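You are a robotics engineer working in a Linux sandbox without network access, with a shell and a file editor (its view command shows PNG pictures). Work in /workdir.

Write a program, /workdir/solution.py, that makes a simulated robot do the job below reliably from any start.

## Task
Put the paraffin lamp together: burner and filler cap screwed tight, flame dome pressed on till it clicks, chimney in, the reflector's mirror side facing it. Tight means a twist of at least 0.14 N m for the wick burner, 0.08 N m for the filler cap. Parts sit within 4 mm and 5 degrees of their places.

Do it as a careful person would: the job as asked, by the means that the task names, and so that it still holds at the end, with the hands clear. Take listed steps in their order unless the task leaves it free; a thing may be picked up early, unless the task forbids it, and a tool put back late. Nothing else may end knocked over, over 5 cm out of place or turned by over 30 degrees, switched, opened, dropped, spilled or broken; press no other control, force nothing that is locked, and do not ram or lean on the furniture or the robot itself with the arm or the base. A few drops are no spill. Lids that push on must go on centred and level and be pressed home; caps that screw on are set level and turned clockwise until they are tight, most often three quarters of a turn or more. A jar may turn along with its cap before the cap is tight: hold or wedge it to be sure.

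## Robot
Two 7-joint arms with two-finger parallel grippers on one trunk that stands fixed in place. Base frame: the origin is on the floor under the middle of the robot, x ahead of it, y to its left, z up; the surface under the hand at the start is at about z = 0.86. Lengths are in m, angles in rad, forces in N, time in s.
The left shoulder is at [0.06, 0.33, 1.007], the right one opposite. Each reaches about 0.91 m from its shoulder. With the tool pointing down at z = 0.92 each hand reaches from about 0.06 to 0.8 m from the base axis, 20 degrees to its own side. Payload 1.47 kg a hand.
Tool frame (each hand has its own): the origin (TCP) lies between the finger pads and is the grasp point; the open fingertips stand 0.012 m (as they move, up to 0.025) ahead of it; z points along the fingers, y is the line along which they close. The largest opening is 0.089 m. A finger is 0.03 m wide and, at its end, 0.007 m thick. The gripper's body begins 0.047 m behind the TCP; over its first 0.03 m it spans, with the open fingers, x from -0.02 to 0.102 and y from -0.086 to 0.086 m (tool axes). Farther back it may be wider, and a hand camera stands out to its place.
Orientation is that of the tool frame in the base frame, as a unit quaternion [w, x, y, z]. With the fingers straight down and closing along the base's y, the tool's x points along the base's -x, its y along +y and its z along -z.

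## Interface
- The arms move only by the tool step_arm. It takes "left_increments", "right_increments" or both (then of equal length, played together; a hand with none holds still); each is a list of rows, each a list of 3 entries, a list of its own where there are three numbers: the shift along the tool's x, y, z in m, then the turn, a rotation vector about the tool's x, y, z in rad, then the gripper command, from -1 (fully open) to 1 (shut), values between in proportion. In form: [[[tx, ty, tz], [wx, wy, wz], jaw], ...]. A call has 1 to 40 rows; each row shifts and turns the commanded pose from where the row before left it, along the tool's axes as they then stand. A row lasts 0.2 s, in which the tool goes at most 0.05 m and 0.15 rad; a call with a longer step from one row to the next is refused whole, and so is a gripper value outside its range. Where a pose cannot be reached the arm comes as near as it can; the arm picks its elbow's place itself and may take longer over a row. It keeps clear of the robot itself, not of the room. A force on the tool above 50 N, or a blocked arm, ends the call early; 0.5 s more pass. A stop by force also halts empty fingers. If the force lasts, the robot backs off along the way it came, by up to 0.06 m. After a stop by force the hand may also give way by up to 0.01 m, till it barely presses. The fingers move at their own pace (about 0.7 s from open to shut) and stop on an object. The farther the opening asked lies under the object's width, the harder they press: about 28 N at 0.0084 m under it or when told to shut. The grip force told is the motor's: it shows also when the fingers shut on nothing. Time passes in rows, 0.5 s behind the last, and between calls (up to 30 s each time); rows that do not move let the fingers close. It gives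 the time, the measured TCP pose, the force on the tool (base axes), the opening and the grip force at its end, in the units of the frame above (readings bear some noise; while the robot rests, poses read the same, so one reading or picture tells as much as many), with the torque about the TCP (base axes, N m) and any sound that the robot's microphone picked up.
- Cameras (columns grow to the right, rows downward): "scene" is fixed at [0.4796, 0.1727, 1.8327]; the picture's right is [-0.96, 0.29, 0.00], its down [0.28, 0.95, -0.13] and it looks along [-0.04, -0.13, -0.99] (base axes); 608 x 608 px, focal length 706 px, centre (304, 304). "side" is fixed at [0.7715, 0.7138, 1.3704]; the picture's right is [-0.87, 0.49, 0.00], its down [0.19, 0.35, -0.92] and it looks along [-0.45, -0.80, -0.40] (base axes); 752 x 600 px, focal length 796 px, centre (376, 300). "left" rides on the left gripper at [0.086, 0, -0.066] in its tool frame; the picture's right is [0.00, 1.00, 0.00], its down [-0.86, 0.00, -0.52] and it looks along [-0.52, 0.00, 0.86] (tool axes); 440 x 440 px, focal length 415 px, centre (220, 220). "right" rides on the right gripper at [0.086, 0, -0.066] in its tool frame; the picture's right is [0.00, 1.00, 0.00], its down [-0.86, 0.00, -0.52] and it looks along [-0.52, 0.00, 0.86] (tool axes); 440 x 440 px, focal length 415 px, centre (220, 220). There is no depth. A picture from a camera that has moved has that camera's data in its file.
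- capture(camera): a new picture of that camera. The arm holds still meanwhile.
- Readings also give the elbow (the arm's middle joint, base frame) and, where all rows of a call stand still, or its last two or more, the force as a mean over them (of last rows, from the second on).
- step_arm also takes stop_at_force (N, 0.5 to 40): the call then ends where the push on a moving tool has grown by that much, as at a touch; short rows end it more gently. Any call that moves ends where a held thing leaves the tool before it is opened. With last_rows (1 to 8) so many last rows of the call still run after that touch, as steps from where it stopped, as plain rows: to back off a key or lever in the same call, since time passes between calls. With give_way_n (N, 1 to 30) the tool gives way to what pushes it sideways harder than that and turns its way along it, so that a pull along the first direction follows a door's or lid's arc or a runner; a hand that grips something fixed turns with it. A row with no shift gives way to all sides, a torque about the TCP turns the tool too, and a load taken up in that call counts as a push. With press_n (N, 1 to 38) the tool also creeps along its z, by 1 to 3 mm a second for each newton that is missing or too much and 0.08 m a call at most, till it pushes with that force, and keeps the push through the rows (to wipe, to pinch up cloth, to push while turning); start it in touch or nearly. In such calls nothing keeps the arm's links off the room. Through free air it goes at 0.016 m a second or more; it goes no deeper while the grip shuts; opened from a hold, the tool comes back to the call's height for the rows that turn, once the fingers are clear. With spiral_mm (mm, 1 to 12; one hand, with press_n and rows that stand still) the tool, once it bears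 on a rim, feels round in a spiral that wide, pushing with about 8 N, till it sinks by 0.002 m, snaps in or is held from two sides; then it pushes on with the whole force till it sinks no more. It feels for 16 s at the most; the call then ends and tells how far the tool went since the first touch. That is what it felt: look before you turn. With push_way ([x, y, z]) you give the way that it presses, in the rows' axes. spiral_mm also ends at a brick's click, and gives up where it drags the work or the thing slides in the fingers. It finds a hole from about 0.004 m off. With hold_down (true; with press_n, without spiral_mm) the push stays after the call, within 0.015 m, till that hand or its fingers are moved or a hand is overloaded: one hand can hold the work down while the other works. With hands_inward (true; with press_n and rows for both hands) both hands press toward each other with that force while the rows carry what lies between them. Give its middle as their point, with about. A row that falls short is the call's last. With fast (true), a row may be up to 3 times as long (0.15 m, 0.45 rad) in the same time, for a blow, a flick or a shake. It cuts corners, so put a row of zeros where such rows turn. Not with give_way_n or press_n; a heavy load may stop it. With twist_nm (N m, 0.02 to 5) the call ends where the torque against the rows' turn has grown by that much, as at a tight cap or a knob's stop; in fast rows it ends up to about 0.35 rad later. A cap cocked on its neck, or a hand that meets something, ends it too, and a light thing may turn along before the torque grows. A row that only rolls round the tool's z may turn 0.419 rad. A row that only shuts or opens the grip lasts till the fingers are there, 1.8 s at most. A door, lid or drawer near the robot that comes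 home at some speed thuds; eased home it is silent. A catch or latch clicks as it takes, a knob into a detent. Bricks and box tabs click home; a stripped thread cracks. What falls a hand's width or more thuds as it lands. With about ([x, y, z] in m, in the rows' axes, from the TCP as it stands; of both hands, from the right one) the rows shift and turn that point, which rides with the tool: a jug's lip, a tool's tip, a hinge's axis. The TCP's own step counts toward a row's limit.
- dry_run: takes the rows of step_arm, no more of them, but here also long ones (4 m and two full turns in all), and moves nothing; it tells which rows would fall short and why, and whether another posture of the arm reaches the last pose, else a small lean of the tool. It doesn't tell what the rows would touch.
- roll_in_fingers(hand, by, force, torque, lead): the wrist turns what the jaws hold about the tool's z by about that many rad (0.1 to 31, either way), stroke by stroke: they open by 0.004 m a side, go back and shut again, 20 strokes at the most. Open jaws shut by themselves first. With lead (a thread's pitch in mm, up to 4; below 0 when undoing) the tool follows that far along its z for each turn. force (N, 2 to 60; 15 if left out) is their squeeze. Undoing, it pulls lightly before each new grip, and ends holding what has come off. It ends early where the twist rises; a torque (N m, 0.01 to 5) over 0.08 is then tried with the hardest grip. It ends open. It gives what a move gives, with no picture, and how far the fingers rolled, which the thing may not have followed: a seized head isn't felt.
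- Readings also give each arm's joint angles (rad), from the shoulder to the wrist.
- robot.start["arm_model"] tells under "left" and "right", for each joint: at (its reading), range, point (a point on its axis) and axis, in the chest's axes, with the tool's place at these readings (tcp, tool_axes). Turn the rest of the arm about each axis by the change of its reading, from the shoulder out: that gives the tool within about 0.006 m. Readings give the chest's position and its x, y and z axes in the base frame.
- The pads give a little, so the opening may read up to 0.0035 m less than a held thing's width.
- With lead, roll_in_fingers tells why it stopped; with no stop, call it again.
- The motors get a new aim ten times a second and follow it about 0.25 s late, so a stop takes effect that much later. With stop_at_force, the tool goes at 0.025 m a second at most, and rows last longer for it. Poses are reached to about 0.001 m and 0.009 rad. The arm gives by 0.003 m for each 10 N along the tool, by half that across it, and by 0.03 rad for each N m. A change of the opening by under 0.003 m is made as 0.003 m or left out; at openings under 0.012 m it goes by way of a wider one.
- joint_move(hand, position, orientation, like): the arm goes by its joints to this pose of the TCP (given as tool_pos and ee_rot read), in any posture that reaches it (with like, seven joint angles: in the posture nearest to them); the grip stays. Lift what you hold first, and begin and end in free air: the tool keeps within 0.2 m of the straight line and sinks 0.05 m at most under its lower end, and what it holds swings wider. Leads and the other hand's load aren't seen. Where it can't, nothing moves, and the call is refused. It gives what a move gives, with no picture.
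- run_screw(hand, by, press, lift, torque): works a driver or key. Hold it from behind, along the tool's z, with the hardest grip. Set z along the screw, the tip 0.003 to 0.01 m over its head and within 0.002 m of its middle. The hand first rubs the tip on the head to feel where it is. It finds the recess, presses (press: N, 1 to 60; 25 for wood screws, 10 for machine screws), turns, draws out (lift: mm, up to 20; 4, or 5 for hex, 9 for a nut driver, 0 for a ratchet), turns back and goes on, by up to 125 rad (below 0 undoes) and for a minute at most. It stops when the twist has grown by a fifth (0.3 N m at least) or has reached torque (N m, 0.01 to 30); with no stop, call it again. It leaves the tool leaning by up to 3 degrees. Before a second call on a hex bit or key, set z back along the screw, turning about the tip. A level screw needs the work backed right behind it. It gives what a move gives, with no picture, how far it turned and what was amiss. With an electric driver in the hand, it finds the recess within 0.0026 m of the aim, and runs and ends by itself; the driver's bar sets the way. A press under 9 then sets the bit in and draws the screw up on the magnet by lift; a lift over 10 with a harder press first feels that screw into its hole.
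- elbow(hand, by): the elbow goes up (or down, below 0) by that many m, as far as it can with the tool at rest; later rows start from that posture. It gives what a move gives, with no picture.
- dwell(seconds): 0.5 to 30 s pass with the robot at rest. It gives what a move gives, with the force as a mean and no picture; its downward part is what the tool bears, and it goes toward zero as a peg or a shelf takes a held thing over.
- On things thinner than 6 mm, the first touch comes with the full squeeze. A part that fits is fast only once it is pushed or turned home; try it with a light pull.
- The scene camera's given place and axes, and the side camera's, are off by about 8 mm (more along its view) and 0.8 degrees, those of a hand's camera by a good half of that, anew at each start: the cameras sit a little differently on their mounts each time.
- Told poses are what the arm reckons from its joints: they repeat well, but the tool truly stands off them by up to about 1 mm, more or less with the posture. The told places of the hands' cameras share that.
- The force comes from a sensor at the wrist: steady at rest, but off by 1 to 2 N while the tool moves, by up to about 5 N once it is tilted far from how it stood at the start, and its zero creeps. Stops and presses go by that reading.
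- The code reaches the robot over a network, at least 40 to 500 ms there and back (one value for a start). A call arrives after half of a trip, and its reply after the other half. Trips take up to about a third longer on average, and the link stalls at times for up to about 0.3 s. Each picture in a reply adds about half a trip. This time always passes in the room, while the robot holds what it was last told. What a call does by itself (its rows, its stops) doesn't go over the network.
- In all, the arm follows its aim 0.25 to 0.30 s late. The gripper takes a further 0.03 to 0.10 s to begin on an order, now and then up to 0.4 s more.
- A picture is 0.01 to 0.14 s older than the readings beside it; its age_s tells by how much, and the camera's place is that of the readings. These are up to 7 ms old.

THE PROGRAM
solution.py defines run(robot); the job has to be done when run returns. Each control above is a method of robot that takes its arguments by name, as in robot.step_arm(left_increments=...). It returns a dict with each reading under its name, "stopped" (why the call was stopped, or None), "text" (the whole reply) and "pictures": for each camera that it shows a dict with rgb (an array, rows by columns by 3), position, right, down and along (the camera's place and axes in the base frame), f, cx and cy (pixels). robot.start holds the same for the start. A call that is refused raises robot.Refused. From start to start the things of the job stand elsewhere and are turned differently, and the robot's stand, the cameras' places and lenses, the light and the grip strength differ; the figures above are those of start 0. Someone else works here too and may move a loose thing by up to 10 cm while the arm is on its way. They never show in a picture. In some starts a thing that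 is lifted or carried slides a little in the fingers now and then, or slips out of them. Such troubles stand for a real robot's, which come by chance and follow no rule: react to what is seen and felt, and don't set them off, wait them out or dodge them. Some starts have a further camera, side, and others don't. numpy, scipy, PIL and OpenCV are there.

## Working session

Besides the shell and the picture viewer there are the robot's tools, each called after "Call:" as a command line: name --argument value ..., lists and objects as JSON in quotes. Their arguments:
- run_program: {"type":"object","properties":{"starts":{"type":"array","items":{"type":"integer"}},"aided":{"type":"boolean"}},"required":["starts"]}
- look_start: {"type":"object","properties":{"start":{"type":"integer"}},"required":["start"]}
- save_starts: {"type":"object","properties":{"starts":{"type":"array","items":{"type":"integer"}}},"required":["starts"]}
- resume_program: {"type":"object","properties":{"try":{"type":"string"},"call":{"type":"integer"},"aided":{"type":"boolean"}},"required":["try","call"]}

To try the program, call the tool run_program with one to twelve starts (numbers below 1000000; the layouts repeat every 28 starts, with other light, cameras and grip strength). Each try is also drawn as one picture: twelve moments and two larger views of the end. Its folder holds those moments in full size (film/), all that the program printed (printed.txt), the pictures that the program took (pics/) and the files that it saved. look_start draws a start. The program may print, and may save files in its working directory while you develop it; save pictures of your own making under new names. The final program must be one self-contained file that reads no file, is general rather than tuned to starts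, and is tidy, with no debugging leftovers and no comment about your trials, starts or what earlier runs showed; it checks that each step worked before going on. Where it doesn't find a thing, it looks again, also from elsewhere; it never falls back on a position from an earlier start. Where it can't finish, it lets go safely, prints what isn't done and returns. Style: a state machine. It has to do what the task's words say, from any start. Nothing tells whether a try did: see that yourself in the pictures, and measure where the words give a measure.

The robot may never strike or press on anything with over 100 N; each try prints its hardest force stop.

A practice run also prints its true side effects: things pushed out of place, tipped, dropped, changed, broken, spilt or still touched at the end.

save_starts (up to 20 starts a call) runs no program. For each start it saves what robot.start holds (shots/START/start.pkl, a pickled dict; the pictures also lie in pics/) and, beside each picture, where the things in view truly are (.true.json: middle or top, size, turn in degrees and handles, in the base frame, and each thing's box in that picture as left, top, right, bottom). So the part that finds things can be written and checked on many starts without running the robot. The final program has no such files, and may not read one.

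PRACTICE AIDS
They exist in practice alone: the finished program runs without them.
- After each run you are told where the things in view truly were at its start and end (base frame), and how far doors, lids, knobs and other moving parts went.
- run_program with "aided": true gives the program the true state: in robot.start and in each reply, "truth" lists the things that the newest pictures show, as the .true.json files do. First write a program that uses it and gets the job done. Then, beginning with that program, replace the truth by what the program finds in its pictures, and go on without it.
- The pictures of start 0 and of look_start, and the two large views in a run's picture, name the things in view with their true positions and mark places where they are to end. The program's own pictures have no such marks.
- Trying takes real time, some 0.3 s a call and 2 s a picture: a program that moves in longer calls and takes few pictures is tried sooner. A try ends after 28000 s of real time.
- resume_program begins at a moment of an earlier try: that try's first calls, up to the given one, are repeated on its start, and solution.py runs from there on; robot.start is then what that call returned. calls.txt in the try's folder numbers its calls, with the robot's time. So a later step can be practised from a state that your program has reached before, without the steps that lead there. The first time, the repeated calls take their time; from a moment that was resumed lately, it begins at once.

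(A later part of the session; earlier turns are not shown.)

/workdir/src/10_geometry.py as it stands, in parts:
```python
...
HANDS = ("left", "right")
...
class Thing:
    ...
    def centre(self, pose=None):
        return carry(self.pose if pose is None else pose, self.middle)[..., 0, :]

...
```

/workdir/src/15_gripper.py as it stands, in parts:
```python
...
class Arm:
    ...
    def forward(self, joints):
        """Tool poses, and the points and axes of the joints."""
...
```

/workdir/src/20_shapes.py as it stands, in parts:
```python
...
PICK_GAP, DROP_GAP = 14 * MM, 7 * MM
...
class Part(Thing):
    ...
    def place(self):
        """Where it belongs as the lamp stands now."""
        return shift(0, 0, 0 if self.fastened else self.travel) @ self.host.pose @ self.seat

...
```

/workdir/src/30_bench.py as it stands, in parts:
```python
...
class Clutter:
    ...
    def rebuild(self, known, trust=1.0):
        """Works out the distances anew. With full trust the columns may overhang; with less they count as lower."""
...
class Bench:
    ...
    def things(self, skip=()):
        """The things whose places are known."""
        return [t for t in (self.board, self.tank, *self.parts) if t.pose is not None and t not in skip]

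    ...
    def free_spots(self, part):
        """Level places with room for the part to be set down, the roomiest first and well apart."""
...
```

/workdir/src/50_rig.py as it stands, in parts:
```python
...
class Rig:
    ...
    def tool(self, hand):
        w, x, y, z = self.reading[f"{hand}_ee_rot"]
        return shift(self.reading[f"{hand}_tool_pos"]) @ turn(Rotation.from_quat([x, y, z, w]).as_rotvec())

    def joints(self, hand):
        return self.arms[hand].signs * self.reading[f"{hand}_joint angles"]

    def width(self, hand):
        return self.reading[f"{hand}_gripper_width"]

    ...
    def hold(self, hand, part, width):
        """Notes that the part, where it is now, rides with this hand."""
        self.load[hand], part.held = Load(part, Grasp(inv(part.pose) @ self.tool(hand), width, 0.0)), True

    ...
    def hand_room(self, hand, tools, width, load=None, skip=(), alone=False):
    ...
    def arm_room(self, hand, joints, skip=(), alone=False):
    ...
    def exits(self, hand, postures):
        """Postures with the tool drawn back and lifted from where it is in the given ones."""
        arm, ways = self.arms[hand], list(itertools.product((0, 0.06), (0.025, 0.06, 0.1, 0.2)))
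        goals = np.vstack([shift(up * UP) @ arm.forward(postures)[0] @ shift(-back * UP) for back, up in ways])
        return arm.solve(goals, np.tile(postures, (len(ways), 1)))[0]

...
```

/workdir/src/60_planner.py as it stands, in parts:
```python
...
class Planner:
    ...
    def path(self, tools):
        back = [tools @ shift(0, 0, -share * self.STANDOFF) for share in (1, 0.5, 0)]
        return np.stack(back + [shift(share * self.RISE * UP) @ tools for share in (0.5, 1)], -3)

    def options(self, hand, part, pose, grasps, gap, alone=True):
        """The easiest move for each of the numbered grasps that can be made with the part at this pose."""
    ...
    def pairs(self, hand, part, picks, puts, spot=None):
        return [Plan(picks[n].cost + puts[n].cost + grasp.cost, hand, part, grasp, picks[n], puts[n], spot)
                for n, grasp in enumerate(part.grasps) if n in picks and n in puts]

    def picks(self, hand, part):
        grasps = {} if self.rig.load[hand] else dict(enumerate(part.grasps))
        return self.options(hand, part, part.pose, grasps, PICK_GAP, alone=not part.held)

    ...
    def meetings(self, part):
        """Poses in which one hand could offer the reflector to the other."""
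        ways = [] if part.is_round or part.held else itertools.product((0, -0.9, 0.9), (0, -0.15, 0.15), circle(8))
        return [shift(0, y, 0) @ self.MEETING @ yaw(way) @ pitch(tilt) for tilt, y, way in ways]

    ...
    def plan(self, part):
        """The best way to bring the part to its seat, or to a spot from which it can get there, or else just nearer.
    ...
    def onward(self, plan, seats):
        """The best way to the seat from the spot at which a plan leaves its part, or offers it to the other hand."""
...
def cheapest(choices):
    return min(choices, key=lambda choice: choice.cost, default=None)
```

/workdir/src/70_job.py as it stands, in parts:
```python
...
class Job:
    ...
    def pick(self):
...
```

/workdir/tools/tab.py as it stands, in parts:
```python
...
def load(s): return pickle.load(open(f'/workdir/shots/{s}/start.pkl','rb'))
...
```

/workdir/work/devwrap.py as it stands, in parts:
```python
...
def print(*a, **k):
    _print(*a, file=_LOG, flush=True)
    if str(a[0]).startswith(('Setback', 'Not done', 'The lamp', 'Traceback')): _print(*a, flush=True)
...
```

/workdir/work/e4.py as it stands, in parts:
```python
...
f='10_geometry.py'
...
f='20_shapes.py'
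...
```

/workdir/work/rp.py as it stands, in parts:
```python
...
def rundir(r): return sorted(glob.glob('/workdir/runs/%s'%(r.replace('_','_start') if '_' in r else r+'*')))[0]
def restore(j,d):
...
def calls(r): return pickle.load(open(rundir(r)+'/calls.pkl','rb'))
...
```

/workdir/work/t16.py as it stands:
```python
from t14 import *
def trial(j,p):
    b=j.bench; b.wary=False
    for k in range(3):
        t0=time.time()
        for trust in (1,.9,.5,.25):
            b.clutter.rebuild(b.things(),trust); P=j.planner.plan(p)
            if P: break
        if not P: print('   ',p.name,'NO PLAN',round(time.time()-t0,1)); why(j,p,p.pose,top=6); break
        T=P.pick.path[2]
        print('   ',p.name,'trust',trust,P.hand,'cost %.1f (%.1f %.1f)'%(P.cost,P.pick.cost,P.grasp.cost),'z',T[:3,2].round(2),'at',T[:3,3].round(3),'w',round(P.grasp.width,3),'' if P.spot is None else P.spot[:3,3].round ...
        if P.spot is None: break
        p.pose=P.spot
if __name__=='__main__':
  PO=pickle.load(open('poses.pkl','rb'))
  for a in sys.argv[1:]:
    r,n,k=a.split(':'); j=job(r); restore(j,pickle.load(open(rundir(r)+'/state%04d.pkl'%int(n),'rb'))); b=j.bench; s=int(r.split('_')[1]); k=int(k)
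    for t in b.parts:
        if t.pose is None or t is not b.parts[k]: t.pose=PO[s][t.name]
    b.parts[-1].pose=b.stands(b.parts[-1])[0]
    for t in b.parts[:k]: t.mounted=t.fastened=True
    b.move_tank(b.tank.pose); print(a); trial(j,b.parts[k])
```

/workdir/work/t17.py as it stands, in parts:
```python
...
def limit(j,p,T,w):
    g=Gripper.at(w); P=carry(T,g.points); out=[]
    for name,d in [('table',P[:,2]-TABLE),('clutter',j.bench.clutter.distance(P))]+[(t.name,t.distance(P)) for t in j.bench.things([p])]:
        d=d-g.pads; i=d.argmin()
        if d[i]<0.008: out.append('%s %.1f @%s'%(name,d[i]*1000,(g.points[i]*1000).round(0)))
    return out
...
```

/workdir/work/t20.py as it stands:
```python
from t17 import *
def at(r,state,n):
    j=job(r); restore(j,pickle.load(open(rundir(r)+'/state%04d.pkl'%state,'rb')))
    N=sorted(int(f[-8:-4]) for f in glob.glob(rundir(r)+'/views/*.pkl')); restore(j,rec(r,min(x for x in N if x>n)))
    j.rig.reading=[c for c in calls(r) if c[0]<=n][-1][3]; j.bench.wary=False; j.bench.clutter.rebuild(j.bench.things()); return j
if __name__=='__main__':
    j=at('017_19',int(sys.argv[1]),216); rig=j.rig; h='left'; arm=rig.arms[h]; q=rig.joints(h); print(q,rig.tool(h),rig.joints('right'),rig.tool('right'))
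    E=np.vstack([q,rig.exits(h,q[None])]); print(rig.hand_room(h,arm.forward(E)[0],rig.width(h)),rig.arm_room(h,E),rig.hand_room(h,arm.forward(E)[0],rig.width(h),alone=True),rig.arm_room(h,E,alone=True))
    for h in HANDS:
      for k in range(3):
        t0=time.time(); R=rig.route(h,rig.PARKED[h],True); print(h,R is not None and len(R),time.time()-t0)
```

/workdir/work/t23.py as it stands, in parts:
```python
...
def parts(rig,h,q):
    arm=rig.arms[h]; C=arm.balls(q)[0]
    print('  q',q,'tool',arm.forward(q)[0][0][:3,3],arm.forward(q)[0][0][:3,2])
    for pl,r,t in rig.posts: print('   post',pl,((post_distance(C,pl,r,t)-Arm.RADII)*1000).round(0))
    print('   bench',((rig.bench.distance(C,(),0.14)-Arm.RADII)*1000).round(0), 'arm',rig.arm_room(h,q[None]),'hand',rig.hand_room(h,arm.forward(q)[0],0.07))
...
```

View /workdir/work/m.png

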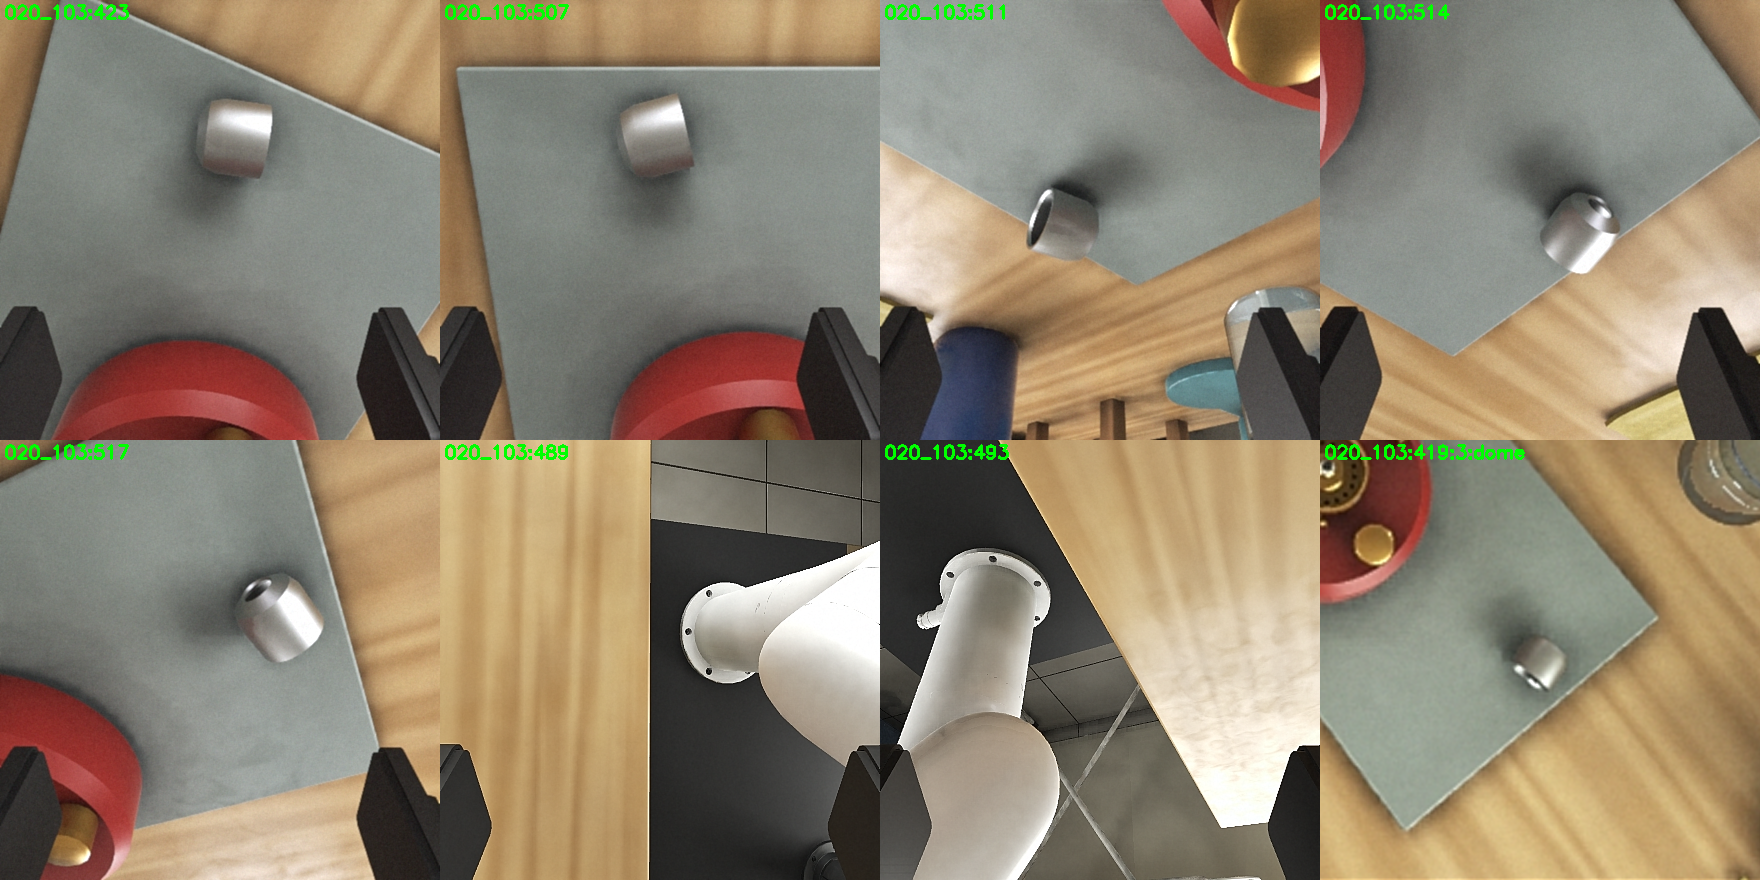

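```bash
cd /workdir/work; export OMP_NUM_THREADS=1; cat > t26.py <<'E'
from t17 import *
for a in sys.argv[1:]:
    r,n,k=a.split(':'); j=job(r); F=[f for f in sorted(glob.glob(rundir(r)+'/state*.pkl')) if int(f[-8:-4])>=int(n)]; restore(j,pickle.load(open(F[0],'rb'))); b=j.bench; b.wary=False; p=b.parts[int(k)]; print(a,F[0][-8:],p.centre().round(3))
    for trust in (1,.9,.5,.4):
        b.clutter.rebuild(b.things(),trust); t0=time.time(); P=j.planner.plan(p)
        print('  ',trust,{h:len(j.planner.picks(h,p)) for h in HANDS},len(b.free_spots(p)),P and (P.hand,round(P.cost,1).item(),round(P.grasp.width,3),P.pick.path[2][:3,2].round(2),None if P.spot is None else P.spot[:3,3].round(2)),round(time.time()-t0))
        if P: break
E
python t26.py 020_100:120:0 020_100:180:0 020_102:660:4 020_102:720:4; f(){ grep -v "RECOVER\|SURVEY\|clearing None" ../runs/020_start$1/log.txt; }; f 107 | grep -B4 -A1 "no clear way" | cut -c1-150 | head -24; f 107 | grep -B5 -A3 "made out" | cut -c1-210 | head -22; f 106 | grep -B9 -A6 "sit right" | cut -c1-210
```

```text
020_100:120:0 0131.pkl [ 0.796 -0.193  0.885]
   1 {'left': 0, 'right': 0} 5 None 0
   0.9 {'left': 0, 'right': 0} 5 None 0
   0.5 {'left': 0, 'right': 0} 5 None 0
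   0.4 {'left': 0, 'right': 0} 5 None 0
020_100:180:0 0193.pkl [ 0.796 -0.193  0.885]
   1 {'left': 0, 'right': 0} 5 None 0
   0.9 {'left': 0, 'right': 0} 5 None 0
   0.5 {'left': 0, 'right': 0} 5 None 0
   0.4 {'left': 0, 'right': 0} 5 None 0
020_102:660:4 0668.pkl [0.836 0.311 0.875]
   1 {'left': 0, 'right': 0} 5 None 0
   0.9 {'left': 10, 'right': 0} 5 ('left', 6.1, 0.02, array([ 0.61,  0.08, -0.79]), array([0.38, 0.  , 1.  ])) 3
020_102:720:4 0739.pkl [0.836 0.311 0.875]
   1 {'left': 0, 'right': 0} 5 None 0
   0.9 {'left': 10, 'right': 0} 5 ('left', 6.1, 0.02, array([ 0.61,  0.08, -0.79]), array([0.38, 0.  , 1.  ])) 3
 222.4 PICK wick burner #126 (310 s real)
 241.3   confirm #135 [-0.7  1.8  0.7] at [ 0.7763 -0.2155  0.8861] tilt 0.8 | err [-0.7  0.5  0.1] tt 0
 247.0   hold right 0.0573 part in tool [16.5 -0.  48.1] [-0.259 -0.    -0.966]
 248.4 CARRY wick burner #139 (338 s real)
Setback: no clear way for the right arm.
 248.4 SET_DOWN wick burner #139 (342 s real)
 248.4 CARRY wick burner #139 (342 s real)
Setback: no clear way for the right arm.
 248.4 SET_DOWN wick burner #139 (345 s real)
 248.4 CARRY wick burner #139 (345 s real)
Setback: no clear way for the right arm.
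 248.4 SET_DOWN wick burner #139 (347 s real)
 248.4 CARRY wick burner #139 (347 s real)
Setback: no clear way for the right arm.
 248.4 SET_DOWN wick burner #139 (349 s real)
 248.4 CARRY wick burner #139 (349 s real)
Setback: no clear way for the right arm.
 248.4 SET_DOWN wick burner #139 (351 s real)
 248.4 CARRY wick burner #139 (351 s real)
Setback: no clear way for the right arm.
 248.4 SET_DOWN wick burner #139 (354 s real)
1134.0   TEST: letting go at [0.509  0.218  1.0622]
1140.6 ALIGN chimney #621 (1623 s real)
1152.6   measure 0.09 [(623, 0.11), (627, 0.01), (630, 0.13)] misfit [ 4.2 67.5 12. ] at [0.5334 0.0127 1.1059] tilt 12.0 | err [-10.6 -26.3  49.9] tt 19 | tank  err [-0.8 -0.7 -0.7] tt 0
1173.7   measure 0.1 [(623, 0.11), (627, 0.0), (630, 0.13), (635, 0.17)] misfit [ 3.5 67.  11.9] at [0.5336 0.0126 1.1054] tilt 11.9 | err [-10.4 -27.4  49.4] tt 20 | tank  err [-0.8 -1.  -0.7] tt 0
1193.0   measure 0.09 [(623, 0.05), (627, 0.09), (630, 0.03), (635, 0.14), (641, 0.18)] misfit [31.8 51.2  6.7] at [0.5297 0.0087 1.0908] tilt 6.7 | err [-14.3 -31.3  34.8] tt 20 | tank  err [-0.7 -2.5 -0.7] tt
Setback: the chimney is not to be made out in the fingers.
1193.0 SET_DOWN chimney #641 (1762 s real)
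1193.0 CARRY chimney #641 (1762 s real)
1214.4 LOWER chimney #645 (1797 s real)
--
1228.7    #659 step_arm stop: TOUCH heard: None
1229.5 ALIGN chimney #660 (1817 s real)
1242.7   measure 0.11 [(662, 0.13), (667, 0.11), (670, 0.06)] misfit [336.9  57.6  31.9] at [0.4002 0.338  0.9998] tilt 31.9 | err [-26.8  -8.   54.8] tt 7 | tank  err [-0.7 -2.5 -0.7] tt 0
1256.1   measure 0.09 [(662, 0.12), (667, 0.11), (670, 0.06), (674, 0.04)] misfit [336.8  56.6  31.8] at [0.4002 0.338  0.9989] tilt 31.8 | err [-26.8  -8.   53.9] tt 7 | tank  err [-0.7 -2.5 -0.7] tt 0
1269.1   measure 0.1 [(662, 0.12), (667, 0.11), (670, 0.05), (674, 0.04), (677, 0.12)] misfit [336.9  57.   32. ] at [0.4001 0.3379 0.9992] tilt 32.0 | err [-26.9  -8.1  54.2] tt 7 | tank  err [-0.7 -2.5 -0.7] 
Setback: the chimney is not to be made out in the fingers.
1269.1 SET_DOWN chimney #677 (1912 s real)
1269.1 CARRY chimney #677 (1912 s real)
1284.6 LOWER chimney #680 (1931 s real)
--
1299.1    #694 step_arm stop: TOUCH heard: None
1299.9 ALIGN chimney #695 (1952 s real)
1253.3   measure 0.77 [(555, 0.86), (560, 0.59), (564, 0.69)] misfit [ 4.5 41.2  0.4] at [ 0.6531 -0.0282  1.0463] tilt 0.4 | err [-1.9  0.8  0.3] tt 0 | tank  err [-1.   1.7 -0.7] tt 0
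1253.3   hold right 0.0136 part in tool [77.4 -3.9 95.1] [-0.711  0.002 -0.703]
1253.3 LOWER reflector #564 (1756 s real)
1267.3    #566 step_arm stop: TOUCH heard: None
1267.3 RELEASE reflector #566 (1774 s real)
1267.3   height 0.1 [0.8 0.6 0.2]
1270.7 FASTEN reflector #568 (1779 s real)
1270.7 CHECK reflector #568 (1779 s real)
1289.5   measure 0.52 [(574, 0.34), (578, 0.62)] misfit [3.8 0.8 0.9] at [ 0.6535 -0.0268  1.0058] tilt 0.9 | err [ 0.5 -0.8  1.8] tt 2 | tank  err [ 0.8  1.8 -0.7] tt 0
Setback: the reflector does not sit right.
1322.7   shows reflector True [(587, 0.42), (590, 0.53)] at [ 0.6533 -0.0259  1.0054] tilt 1.9 | err [0.3 0.1 1.4] tt 2
1322.7 FASTEN reflector #590 (1866 s real)
1322.7 CHECK reflector #590 (1866 s real)
1354.5   measure 0.5 [(594, 0.48), (598, 0.49)] misfit [ 0.2 -0.8  1. ] at [ 0.6527 -0.0254  1.0042] tilt 1.0 | err [-0.3  0.6  0.2] tt 2 | tank  err [-0.8  0.5 -0.7] tt 0
1354.5 FINISH reflector #598 (1897 s real)
1360.1 REPORT reflector #600 (1901 s real)
```

```bash
cd /workdir/work; export OMP_NUM_THREADS=1; f(){ grep -v "RECOVER\|SURVEY\|clearing None" ../runs/020_start$1/log.txt; }; f 102 | awk '/TEST/{c++} c==5' | grep -A22 "True" | cut -c1-150 | head -24; f 107 | grep -A12 "no clear way" | tail -n 12 | cut -c1-150;  f 102 | grep -B6 -A3 "no clear way" | cut -c1-150; cat > t23.py <<'E'
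from t20 import *
j=job('020_107'); restore(j,pickle.load(open(rundir('020_107')+'/state0126.pkl','rb'))); b=j.bench; b.wary=False; p=b.parts[0]; rig=j.rig; C={c[0]:c[3] for c in calls('020_107')}; h='right'
rig.reading=C[138]; rig.hold(h,p,0.0576); rig.reading=C[139]; p.pose=rig.tool(h)@inv(rig.load[h].grasp.pose); arm=rig.arms[h]
for trust in (1,.9):
    b.clutter.rebuild(b.things(),trust)
    q=rig.joints(h); E=np.vstack([q,rig.exits(h,q[None])]); print(q,rig.hand_room(h,arm.forward(E)[0],rig.width(h),rig.load[h]),rig.arm_room(h,E),limit(j,p,rig.tool(h),0.057)); print(arm.forward(E)[0][:,:3,3].round(3).tolist())
E
python t23.py
```

```text
1206.9   shows reflector True [(600, 0.59), (607, 0.78), (611, 0.72)] at [0.8359 0.3106 0.8751] tilt 99.5 | err [-0.1  0.6  1.1] tt 99
1206.9 CHOOSE reflector #611 (1686 s real)
1206.9   plan None
1227.2   plan None
1242.5   plan None
1250.7   plan ('left', 8.4, 'tool tilt 38', 'lean 61', 0.0196, array([ 0.38, -0.15,  1.  ]))
1250.7 PICK reflector #626 (1728 s real)
1268.8   confirm #635 [-0.   0.5  0.3] at [0.8359 0.3106 0.8751] tilt 99.5 | err [-0.1  0.6  1.1] tt 99
1273.7    #637 step_arm stop: TOUCH heard: None
Setback: the hand met something on its way to the reflector.
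1281.2 CHOOSE reflector #643 (1756 s real)
1281.2   plan None
1290.1   plan None
1304.0   plan None
1313.0   plan None
1313.0   plan None
1313.0   plan None
Setback: no hand can get at the reflector.
1329.9 CHOOSE reflector #668 (1811 s real)
1329.9   plan None
1337.3   plan None
1352.6   plan None
1359.9   plan None
 248.4 SET_DOWN wick burner #139 (354 s real)
 248.4 CARRY wick burner #139 (354 s real)
 268.5 LOWER wick burner #142 (384 s real)
 273.0    #144 step_arm stop: TOUCH heard: None
 273.0 RELEASE wick burner #144 (391 s real)
 273.0   height 0.6 [-0.8  2.5 -0.4]
 299.0   shows wick burner True [(154, 0.6), (158, 0.46)] at [ 0.4014 -0.1399  0.8864] tilt 74.3 | err [-2.6  0.1 -0.6] tt 74
 299.0 CHOOSE wick burner #158 (425 s real)
 299.0   plan ('left', 1.2, 'tool tilt 14', 'lean 60', 0.0576, None)
 299.0 PICK wick burner #158 (427 s real)
 309.6   confirm #162 [-0.4  0.5  0.5] at [ 0.4014 -0.1399  0.8864] tilt 74.3 | err [-2.6  0.1 -0.6] tt 74
 315.4   hold left 0.0568 part in tool [38.9  0.  32.2] [-0.866 -0.    -0.5  ]
 961.9 CHOOSE chimney #492 (1323 s real)
 961.9   plan ('left', 6.6, 'tool tilt 8', 'lean 105', 0.0588, array([0.52, 0.4 , 0.9 ]))
 961.9 PICK chimney #492 (1331 s real)
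 976.7   confirm #497 [-1.4  0.2 -0.6] at [0.7488 0.0365 0.8888] tilt 97.2 | err [1.8 0.5 1.8] tt 97
 983.6   hold left 0.0568 part in tool [46.2  0.  -3.8] [-0.966 -0.     0.259]
 985.1 CARRY chimney #501 (1353 s real)
Setback: no clear way for the left arm.
 985.1 SET_DOWN chimney #501 (1359 s real)
 985.1 CARRY chimney #501 (1359 s real)
Setback: no clear way for the left arm.
 985.1 SET_DOWN chimney #501 (1364 s real)
 985.1 CARRY chimney #501 (1364 s real)
 996.1    REFUSED joint_move it found no way there; nothing movedTraceback (most recent call last):
  File "/workdir/work/t23.py", line 2, in <module>
    j=job('020_107'); restore(j,pickle.load(open(rundir('020_107')+'/state0126.pkl','rb'))); b=j.bench; b.wary=False; p=b.parts[0]; rig=j.rig; C={c[0]:c[3] for c in calls('020_107')}; h='right'
                                            ~~~~^^^^^^^^^^^^^^^^^^^^^^^^^^^^^^^^^^^^^^^^^
FileNotFoundError: [Errno 2] No such file or directory: '/workdir/runs/020_start107/state0126.pkl'
```

```bash
cd /workdir/work; export OMP_NUM_THREADS=1; ls ../runs/020_start107 | tr '\n' ' '; echo; ls ../runs/020_start102 | tr '\n' ' '; echo; grep -A14 "CHOOSE reflector #668" ../runs/020_start102/log.txt | cut -c1-120; grep -B8 "PICK wick burner #126" ../runs/020_start107/log.txt | cut -c1-140; diff -r ../src bak/src7 && echo same
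```

```text
calls.pkl calls.txt film film.png log.txt pics printed.txt solution.py state0084.pkl state0114.pkl state0158.pkl state0231.pkl state0258.pkl state0356.pkl state0452.pkl state0525.pkl state0554.pkl state0605.pkl state0861.pkl state0898.pkl state0932.pkl state0948.pkl state0964.pkl state0980.pkl state0996.pkl state1012.pkl state1028.pkl state1043.pkl state1056.pkl views 
calls.pkl calls.txt film film.png log.txt pics printed.txt solution.py state0090.pkl state0125.pkl state0197.pkl state0224.pkl state0250.pkl state0369.pkl state0395.pkl state0449.pkl state0479.pkl state0492.pkl state0527.pkl state0570.pkl state0611.pkl state0643.pkl state0668.pkl state0690.pkl state0713.pkl state0739.pkl state0764.pkl state0788.pkl state0808.pkl views 
1329.9 CHOOSE reflector #668 (1811 s real)
1329.9   plan None
1337.3   plan None
1352.6   plan None
1359.9   plan None
1359.9   clearing None
1359.9   plan None
1359.9   clearing None
1359.9   plan None
1359.9   clearing None
Setback: no hand can get at the reflector.
1359.9 RECOVER reflector #684 (1850 s real)
1359.9 SURVEY reflector #684 (1850 s real)
1374.9 CHOOSE reflector #690 (1864 s real)
1374.9   plan None
 183.2 RECOVER wick burner #100 (265 s real)
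 184.4 SURVEY wick burner #101 (266 s real)
 203.7   shows wick burner True [(111, 0.58), (114, 0.6)] at [ 0.7763 -0.2155  0.8861] tilt 0.8 | err [-0.7  0.5  0.1] tt 0
 203.7 CHOOSE wick burner #114 (288 s real)
 203.7   plan None
 209.2   plan None
 217.3   plan None
 222.4   plan ('right', 2.7, 'tool tilt 16', 'lean 15', 0.0576, None)
 222.4 PICK wick burner #126 (310 s real)
same
```

```bash
cd /workdir/work; export OMP_NUM_THREADS=1; cat > t27.py <<'E'
from t20 import *
j=job('020_102'); restore(j,pickle.load(open(rundir('020_102')+'/state0690.pkl','rb'))); b=j.bench; b.wary=False; p=b.parts[4]; rig=j.rig; print(b.clutter.edge, p.held, rig.load)
for e in (0.15,0.17,0.2,0.3):
    b.clutter.edge=e; b.clutter.rebuild(b.things(),.9); P=j.planner.picks('left',p); print(e,{int(n):round(float(m.cost),1) for n,m in P.items()})
m=list(P.values())[0]; print(m.joints); print(rig.arms['left'].shoulder, rig.reading['chest position'], rig.robot.start['chest position'])
rig.shunned['left'].append(m.path[0]); P=j.planner.picks('left',p); print(e,{int(n):round(float(m.cost),1) for n,m in P.items()}); print(j.planner.plan(p) is None)
E
python t27.py; sed -i 's/state0126/state0158/; s/b=j.bench; b.wary=False; p=b.parts\[0\]/restore(j,rec("020_107",135)); b=j.bench; b.wary=False; p=b.parts[0]/' t23.py; python t23.py
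```

```text
0.21 False {'left': None, 'right': None}
0.15 {}
0.17 {136: 0.5, 137: 0.8, 148: 0.9, 149: 1.2, 186: 0.5, 187: 0.9, 198: 0.8, 199: 1.2, 237: 1.2, 248: 1.5}
0.2 {136: 0.5, 137: 0.8, 148: 0.9, 149: 1.2, 186: 0.5, 187: 0.9, 198: 0.8, 199: 1.2, 237: 1.2, 248: 1.5}
0.3 {136: 0.5, 137: 0.8, 148: 0.9, 149: 1.2, 186: 0.5, 187: 0.9, 198: 0.8, 199: 1.2, 237: 1.2, 248: 1.5}
[[-0.08    0.7722  0.0681  1.2595  0.1367  0.4578 -0.2805]
 [-0.0691  0.8808  0.0628  1.1403  0.1295  0.4677 -0.2724]
 [-0.0579  1.0052  0.0566  0.9876  0.1218  0.4953 -0.2623]
 [-0.0563  0.9808  0.0522  0.9664  0.119   0.5406 -0.2543]
 [-0.0547  0.9621  0.0479  0.9351  0.1158  0.5903 -0.246 ]]
[0.0599 0.3299 1.0069] [-0.0, -0.0, 1.007] [-0.0001, -0.0001, 1.0069]
0.3 {136: 8.5, 137: 7.2, 148: 2.4, 149: 2.7, 186: 5.5, 187: 5.7, 198: 2.3, 199: 2.7, 237: 4.6, 248: 3.0}
True
[ 0.483  0.951 -0.82   0.915  0.862  1.328  2.211] [-0.027  -0.027  -0.027  -0.027  -0.0275 -0.027  -0.027  -0.027  -0.0471] [-0.0091  0.0023  0.0346  0.047  -0.092   0.0526  0.0383  0.0465 -0.092 ] ['clutter -27.0 @[-24. -48. -68.]']
[[0.777, -0.213, 0.954], [0.777, -0.213, 0.979], [0.777, -0.213, 1.014], [0.763, -0.227, 1.027], [0.62, -0.237, 0.886], [0.766, -0.224, 1.037], [0.755, -0.252, 1.02], [0.728, -0.247, 1.041], [0.561, -0.207, 0.881]]
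[ 0.483  0.951 -0.82   0.915  0.862  1.328  2.211] [-0.027  -0.027  -0.002   0.0075 -0.0275  0.0104 -0.0029  0.0146 -0.0471] [ 0.0389  0.0489  0.0759  0.0889 -0.072   0.097   0.0755  0.0815 -0.092 ] ['clutter -27.0 @[ -56.   16. -100.]']
[[0.777, -0.213, 0.954], [0.777, -0.213, 0.979], [0.777, -0.213, 1.014], [0.763, -0.227, 1.027], [0.62, -0.237, 0.886], [0.766, -0.224, 1.037], [0.755, -0.252, 1.02], [0.728, -0.247, 1.041], [0.561, -0.207, 0.881]]
```

```bash
cd /workdir/work; export OMP_NUM_THREADS=1; cat > t27.py <<'E'
from t20 import *
j=job('020_102'); 
for s in (668,690):
  restore(j,pickle.load(open(rundir('020_102')+'/state%04d.pkl'%s,'rb'))); b=j.bench; b.wary=False; p=b.parts[4]; rig=j.rig; pl=j.planner
  b.clutter.rebuild(b.things(),.9); P=pl.picks('left',p); every=dict(enumerate(p.grasps)); seats={h:pl.options(h,p,p.place(),every,DROP_GAP) for h in HANDS}; print(len(P),{h:len(seats[h]) for h in HANDS}, pl.plan(p) is None)
  for spot in pl.meetings(p):
    t=cheapest(pl.pairs('left',p,P,pl.options('left',p,spot,{n:every[n] for n in P},DROP_GAP),spot))
    if t: o=pl.onward(t,seats); print(spot[1,3],spot[:3,2].round(1),round(t.cost,1),o and round(o.cost,1),end=' | ')
  print()
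E
python t27.py
```

```text
10 {'left': 18, 'right': 16} False
0.0 [0. 0. 1.] 3.7 2.1 | 0.0 [0. 0. 1.] 3.1 2.4 | 0.0 [0. 0. 1.] 3.7 3.0 | -0.15 [0. 0. 1.] 3.2 2.2 | -0.15 [0. 0. 1.] 3.4 2.9 | -0.15 [0. 0. 1.] 3.3 2.4 | -0.15 [0. 0. 1.] 4.5 2.9 | 0.15 [0. 0. 1.] 3.2 2.2 | 0.15 [0. 0. 1.] 3.1 None | 0.15 [0. 0. 1.] 3.0 None | 0.0 [0.8 0.  0.6] 3.0 None | 0.0 [0.6 0.6 0.6] 2.9 None | 0.0 [0.  0.8 0.6] 2.9 None | 0.0 [-0.6  0.6  0.6] 2.9 None | 0.0 [-0.8  0.   0.6] 2.9 None | 0.0 [-0.6 -0.6  0.6] 2.9 None | 0.0 [-0.  -0.8  0.6] 3.0 4.8 | 0.0 [ 0.6 -0.6  0.6] 3.3 None | -0.15 [0.8 0.  0.6] 3.0 None | -0.15 [0.6 0.6 0.6] 3.0 None | -0.15 [0.  0.8 0.6] 3.2 None | -0.15 [-0.6  0.6  0.6] 3.2 None | -0.15 [-0.8  0.   0.6] 3.1 None | -0.15 [-0.6 -0.6  0.6] 3.0 None | -0.15 [-0.  -0.8  0.6] 3.1 None | -0.15 [ 0.6 -0.6  0.6] 3.3 None | 0.15 [0.8 0.  0.6] 3.2 None | 0.15 [0.6 0.6 0.6] 3.0 None | 0.15 [0.  0.8 0.6] 3.0 None | 0.15 [-0.6  0.6  0.6] 3.0 None | 0.15 [-0.8  0.   0.6] 3.0 None | 0.15 [-0.6 -0.6  0.6] 3.0 None | 0.15 [-0.  -0.8  0.6] 3.1 None | 0.15 [ 0.6 -0.6  0.6] 3.4 4.1 | 
10 {'left': 18, 'right': 16} False
0.0 [0. 0. 1.] 3.7 2.1 | 0.0 [0. 0. 1.] 3.1 2.4 | 0.0 [0. 0. 1.] 3.7 3.0 | -0.15 [0. 0. 1.] 3.2 2.2 | -0.15 [0. 0. 1.] 3.4 2.9 | -0.15 [0. 0. 1.] 3.3 2.4 | -0.15 [0. 0. 1.] 4.5 2.9 | 0.15 [0. 0. 1.] 3.2 2.2 | 0.15 [0. 0. 1.] 3.1 None | 0.15 [0. 0. 1.] 3.0 None | 0.0 [0.8 0.  0.6] 3.0 None | 0.0 [0.6 0.6 0.6] 2.9 None | 0.0 [0.  0.8 0.6] 2.9 None | 0.0 [-0.6  0.6  0.6] 2.9 None | 0.0 [-0.8  0.   0.6] 2.9 None | 0.0 [-0.6 -0.6  0.6] 2.9 None | 0.0 [-0.  -0.8  0.6] 3.0 4.8 | 0.0 [ 0.6 -0.6  0.6] 3.3 None | -0.15 [0.8 0.  0.6] 3.0 None | -0.15 [0.6 0.6 0.6] 3.0 None | -0.15 [0.  0.8 0.6] 3.2 None | -0.15 [-0.6  0.6  0.6] 3.2 None | -0.15 [-0.8  0.   0.6] 3.1 None | -0.15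 [-0.6 -0.6  0.6] 3.0 None | -0.15 [-0.  -0.8  0.6] 3.1 None | -0.15 [ 0.6 -0.6  0.6] 3.3 None | 0.15 [0.8 0.  0.6] 3.2 None | 0.15 [0.6 0.6 0.6] 3.0 None | 0.15 [0.  0.8 0.6] 3.0 None | 0.15 [-0.6  0.6  0.6] 3.0 None | 0.15 [-0.8  0.   0.6] 3.0 None | 0.15 [-0.6 -0.6  0.6] 3.0 None | 0.15 [-0.  -0.8  0.6] 3.1 None | 0.15 [ 0.6 -0.6  0.6] 3.4 4.1 | 
```

```bash
cd /workdir/work; export OMP_NUM_THREADS=1; cat > t27.py <<'E'
from t20 import *
j=job('020_102'); restore(j,pickle.load(open(rundir('020_102')+'/state0690.pkl','rb'))); b=j.bench; b.wary=False; p=b.parts[4]; rig=j.rig; pl=j.planner
b.clutter.rebuild(b.things(),.9); P=pl.plan(p); print(P is None); print(pl.plan(p) is None)
rig.shunned['left'].append(P.pick.path[0]); print(pl.plan(p) is None); rig.shunned['left']=[]
b.clutter.edge=0.3; b.clutter.rebuild(b.things(),.9); print(pl.plan(p) is None)
E
python t27.py; sed -n '/    def plan/,/    def clearing/p' ../src/60_planner.py | sed -n '5,24p'
```

```text
False
False
True
False
        """
        every, picks = dict(enumerate(part.grasps)), {hand: self.picks(hand, part) for hand in HANDS}
        if not any(picks.values()):
            return None
        seats = {hand: self.options(hand, part, part.place(), every, DROP_GAP) for hand in HANDS}
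        plans = [plan for hand in HANDS if part.held or not self.rig.load[OTHER[hand]]
                 for plan in self.pairs(hand, part, picks[hand], seats[hand])]
        if cheapest(plans) and cheapest(plans).cost < 2 * self.DETOUR:
            return cheapest(plans)
        for spot in self.meetings(part) + self.rests(part):
            there = cheapest([plan for hand in HANDS for plan in self.pairs(hand, part, picks[hand], self.options(
                hand, part, spot, {n: every[n] for n in picks[hand]}, DROP_GAP), spot)])
            onward = there and self.onward(there, seats)
            if onward or (there and not self.is_meeting(spot)):
                rest = onward.cost if onward else there.cost + 10 * self.DETOUR
                plans.append(there._replace(cost=max(there.cost, rest) + self.DETOUR))
            if len(plans) > 3 and cheapest(plans).cost < 2 * self.DETOUR:
                break
        return cheapest(plans)
```

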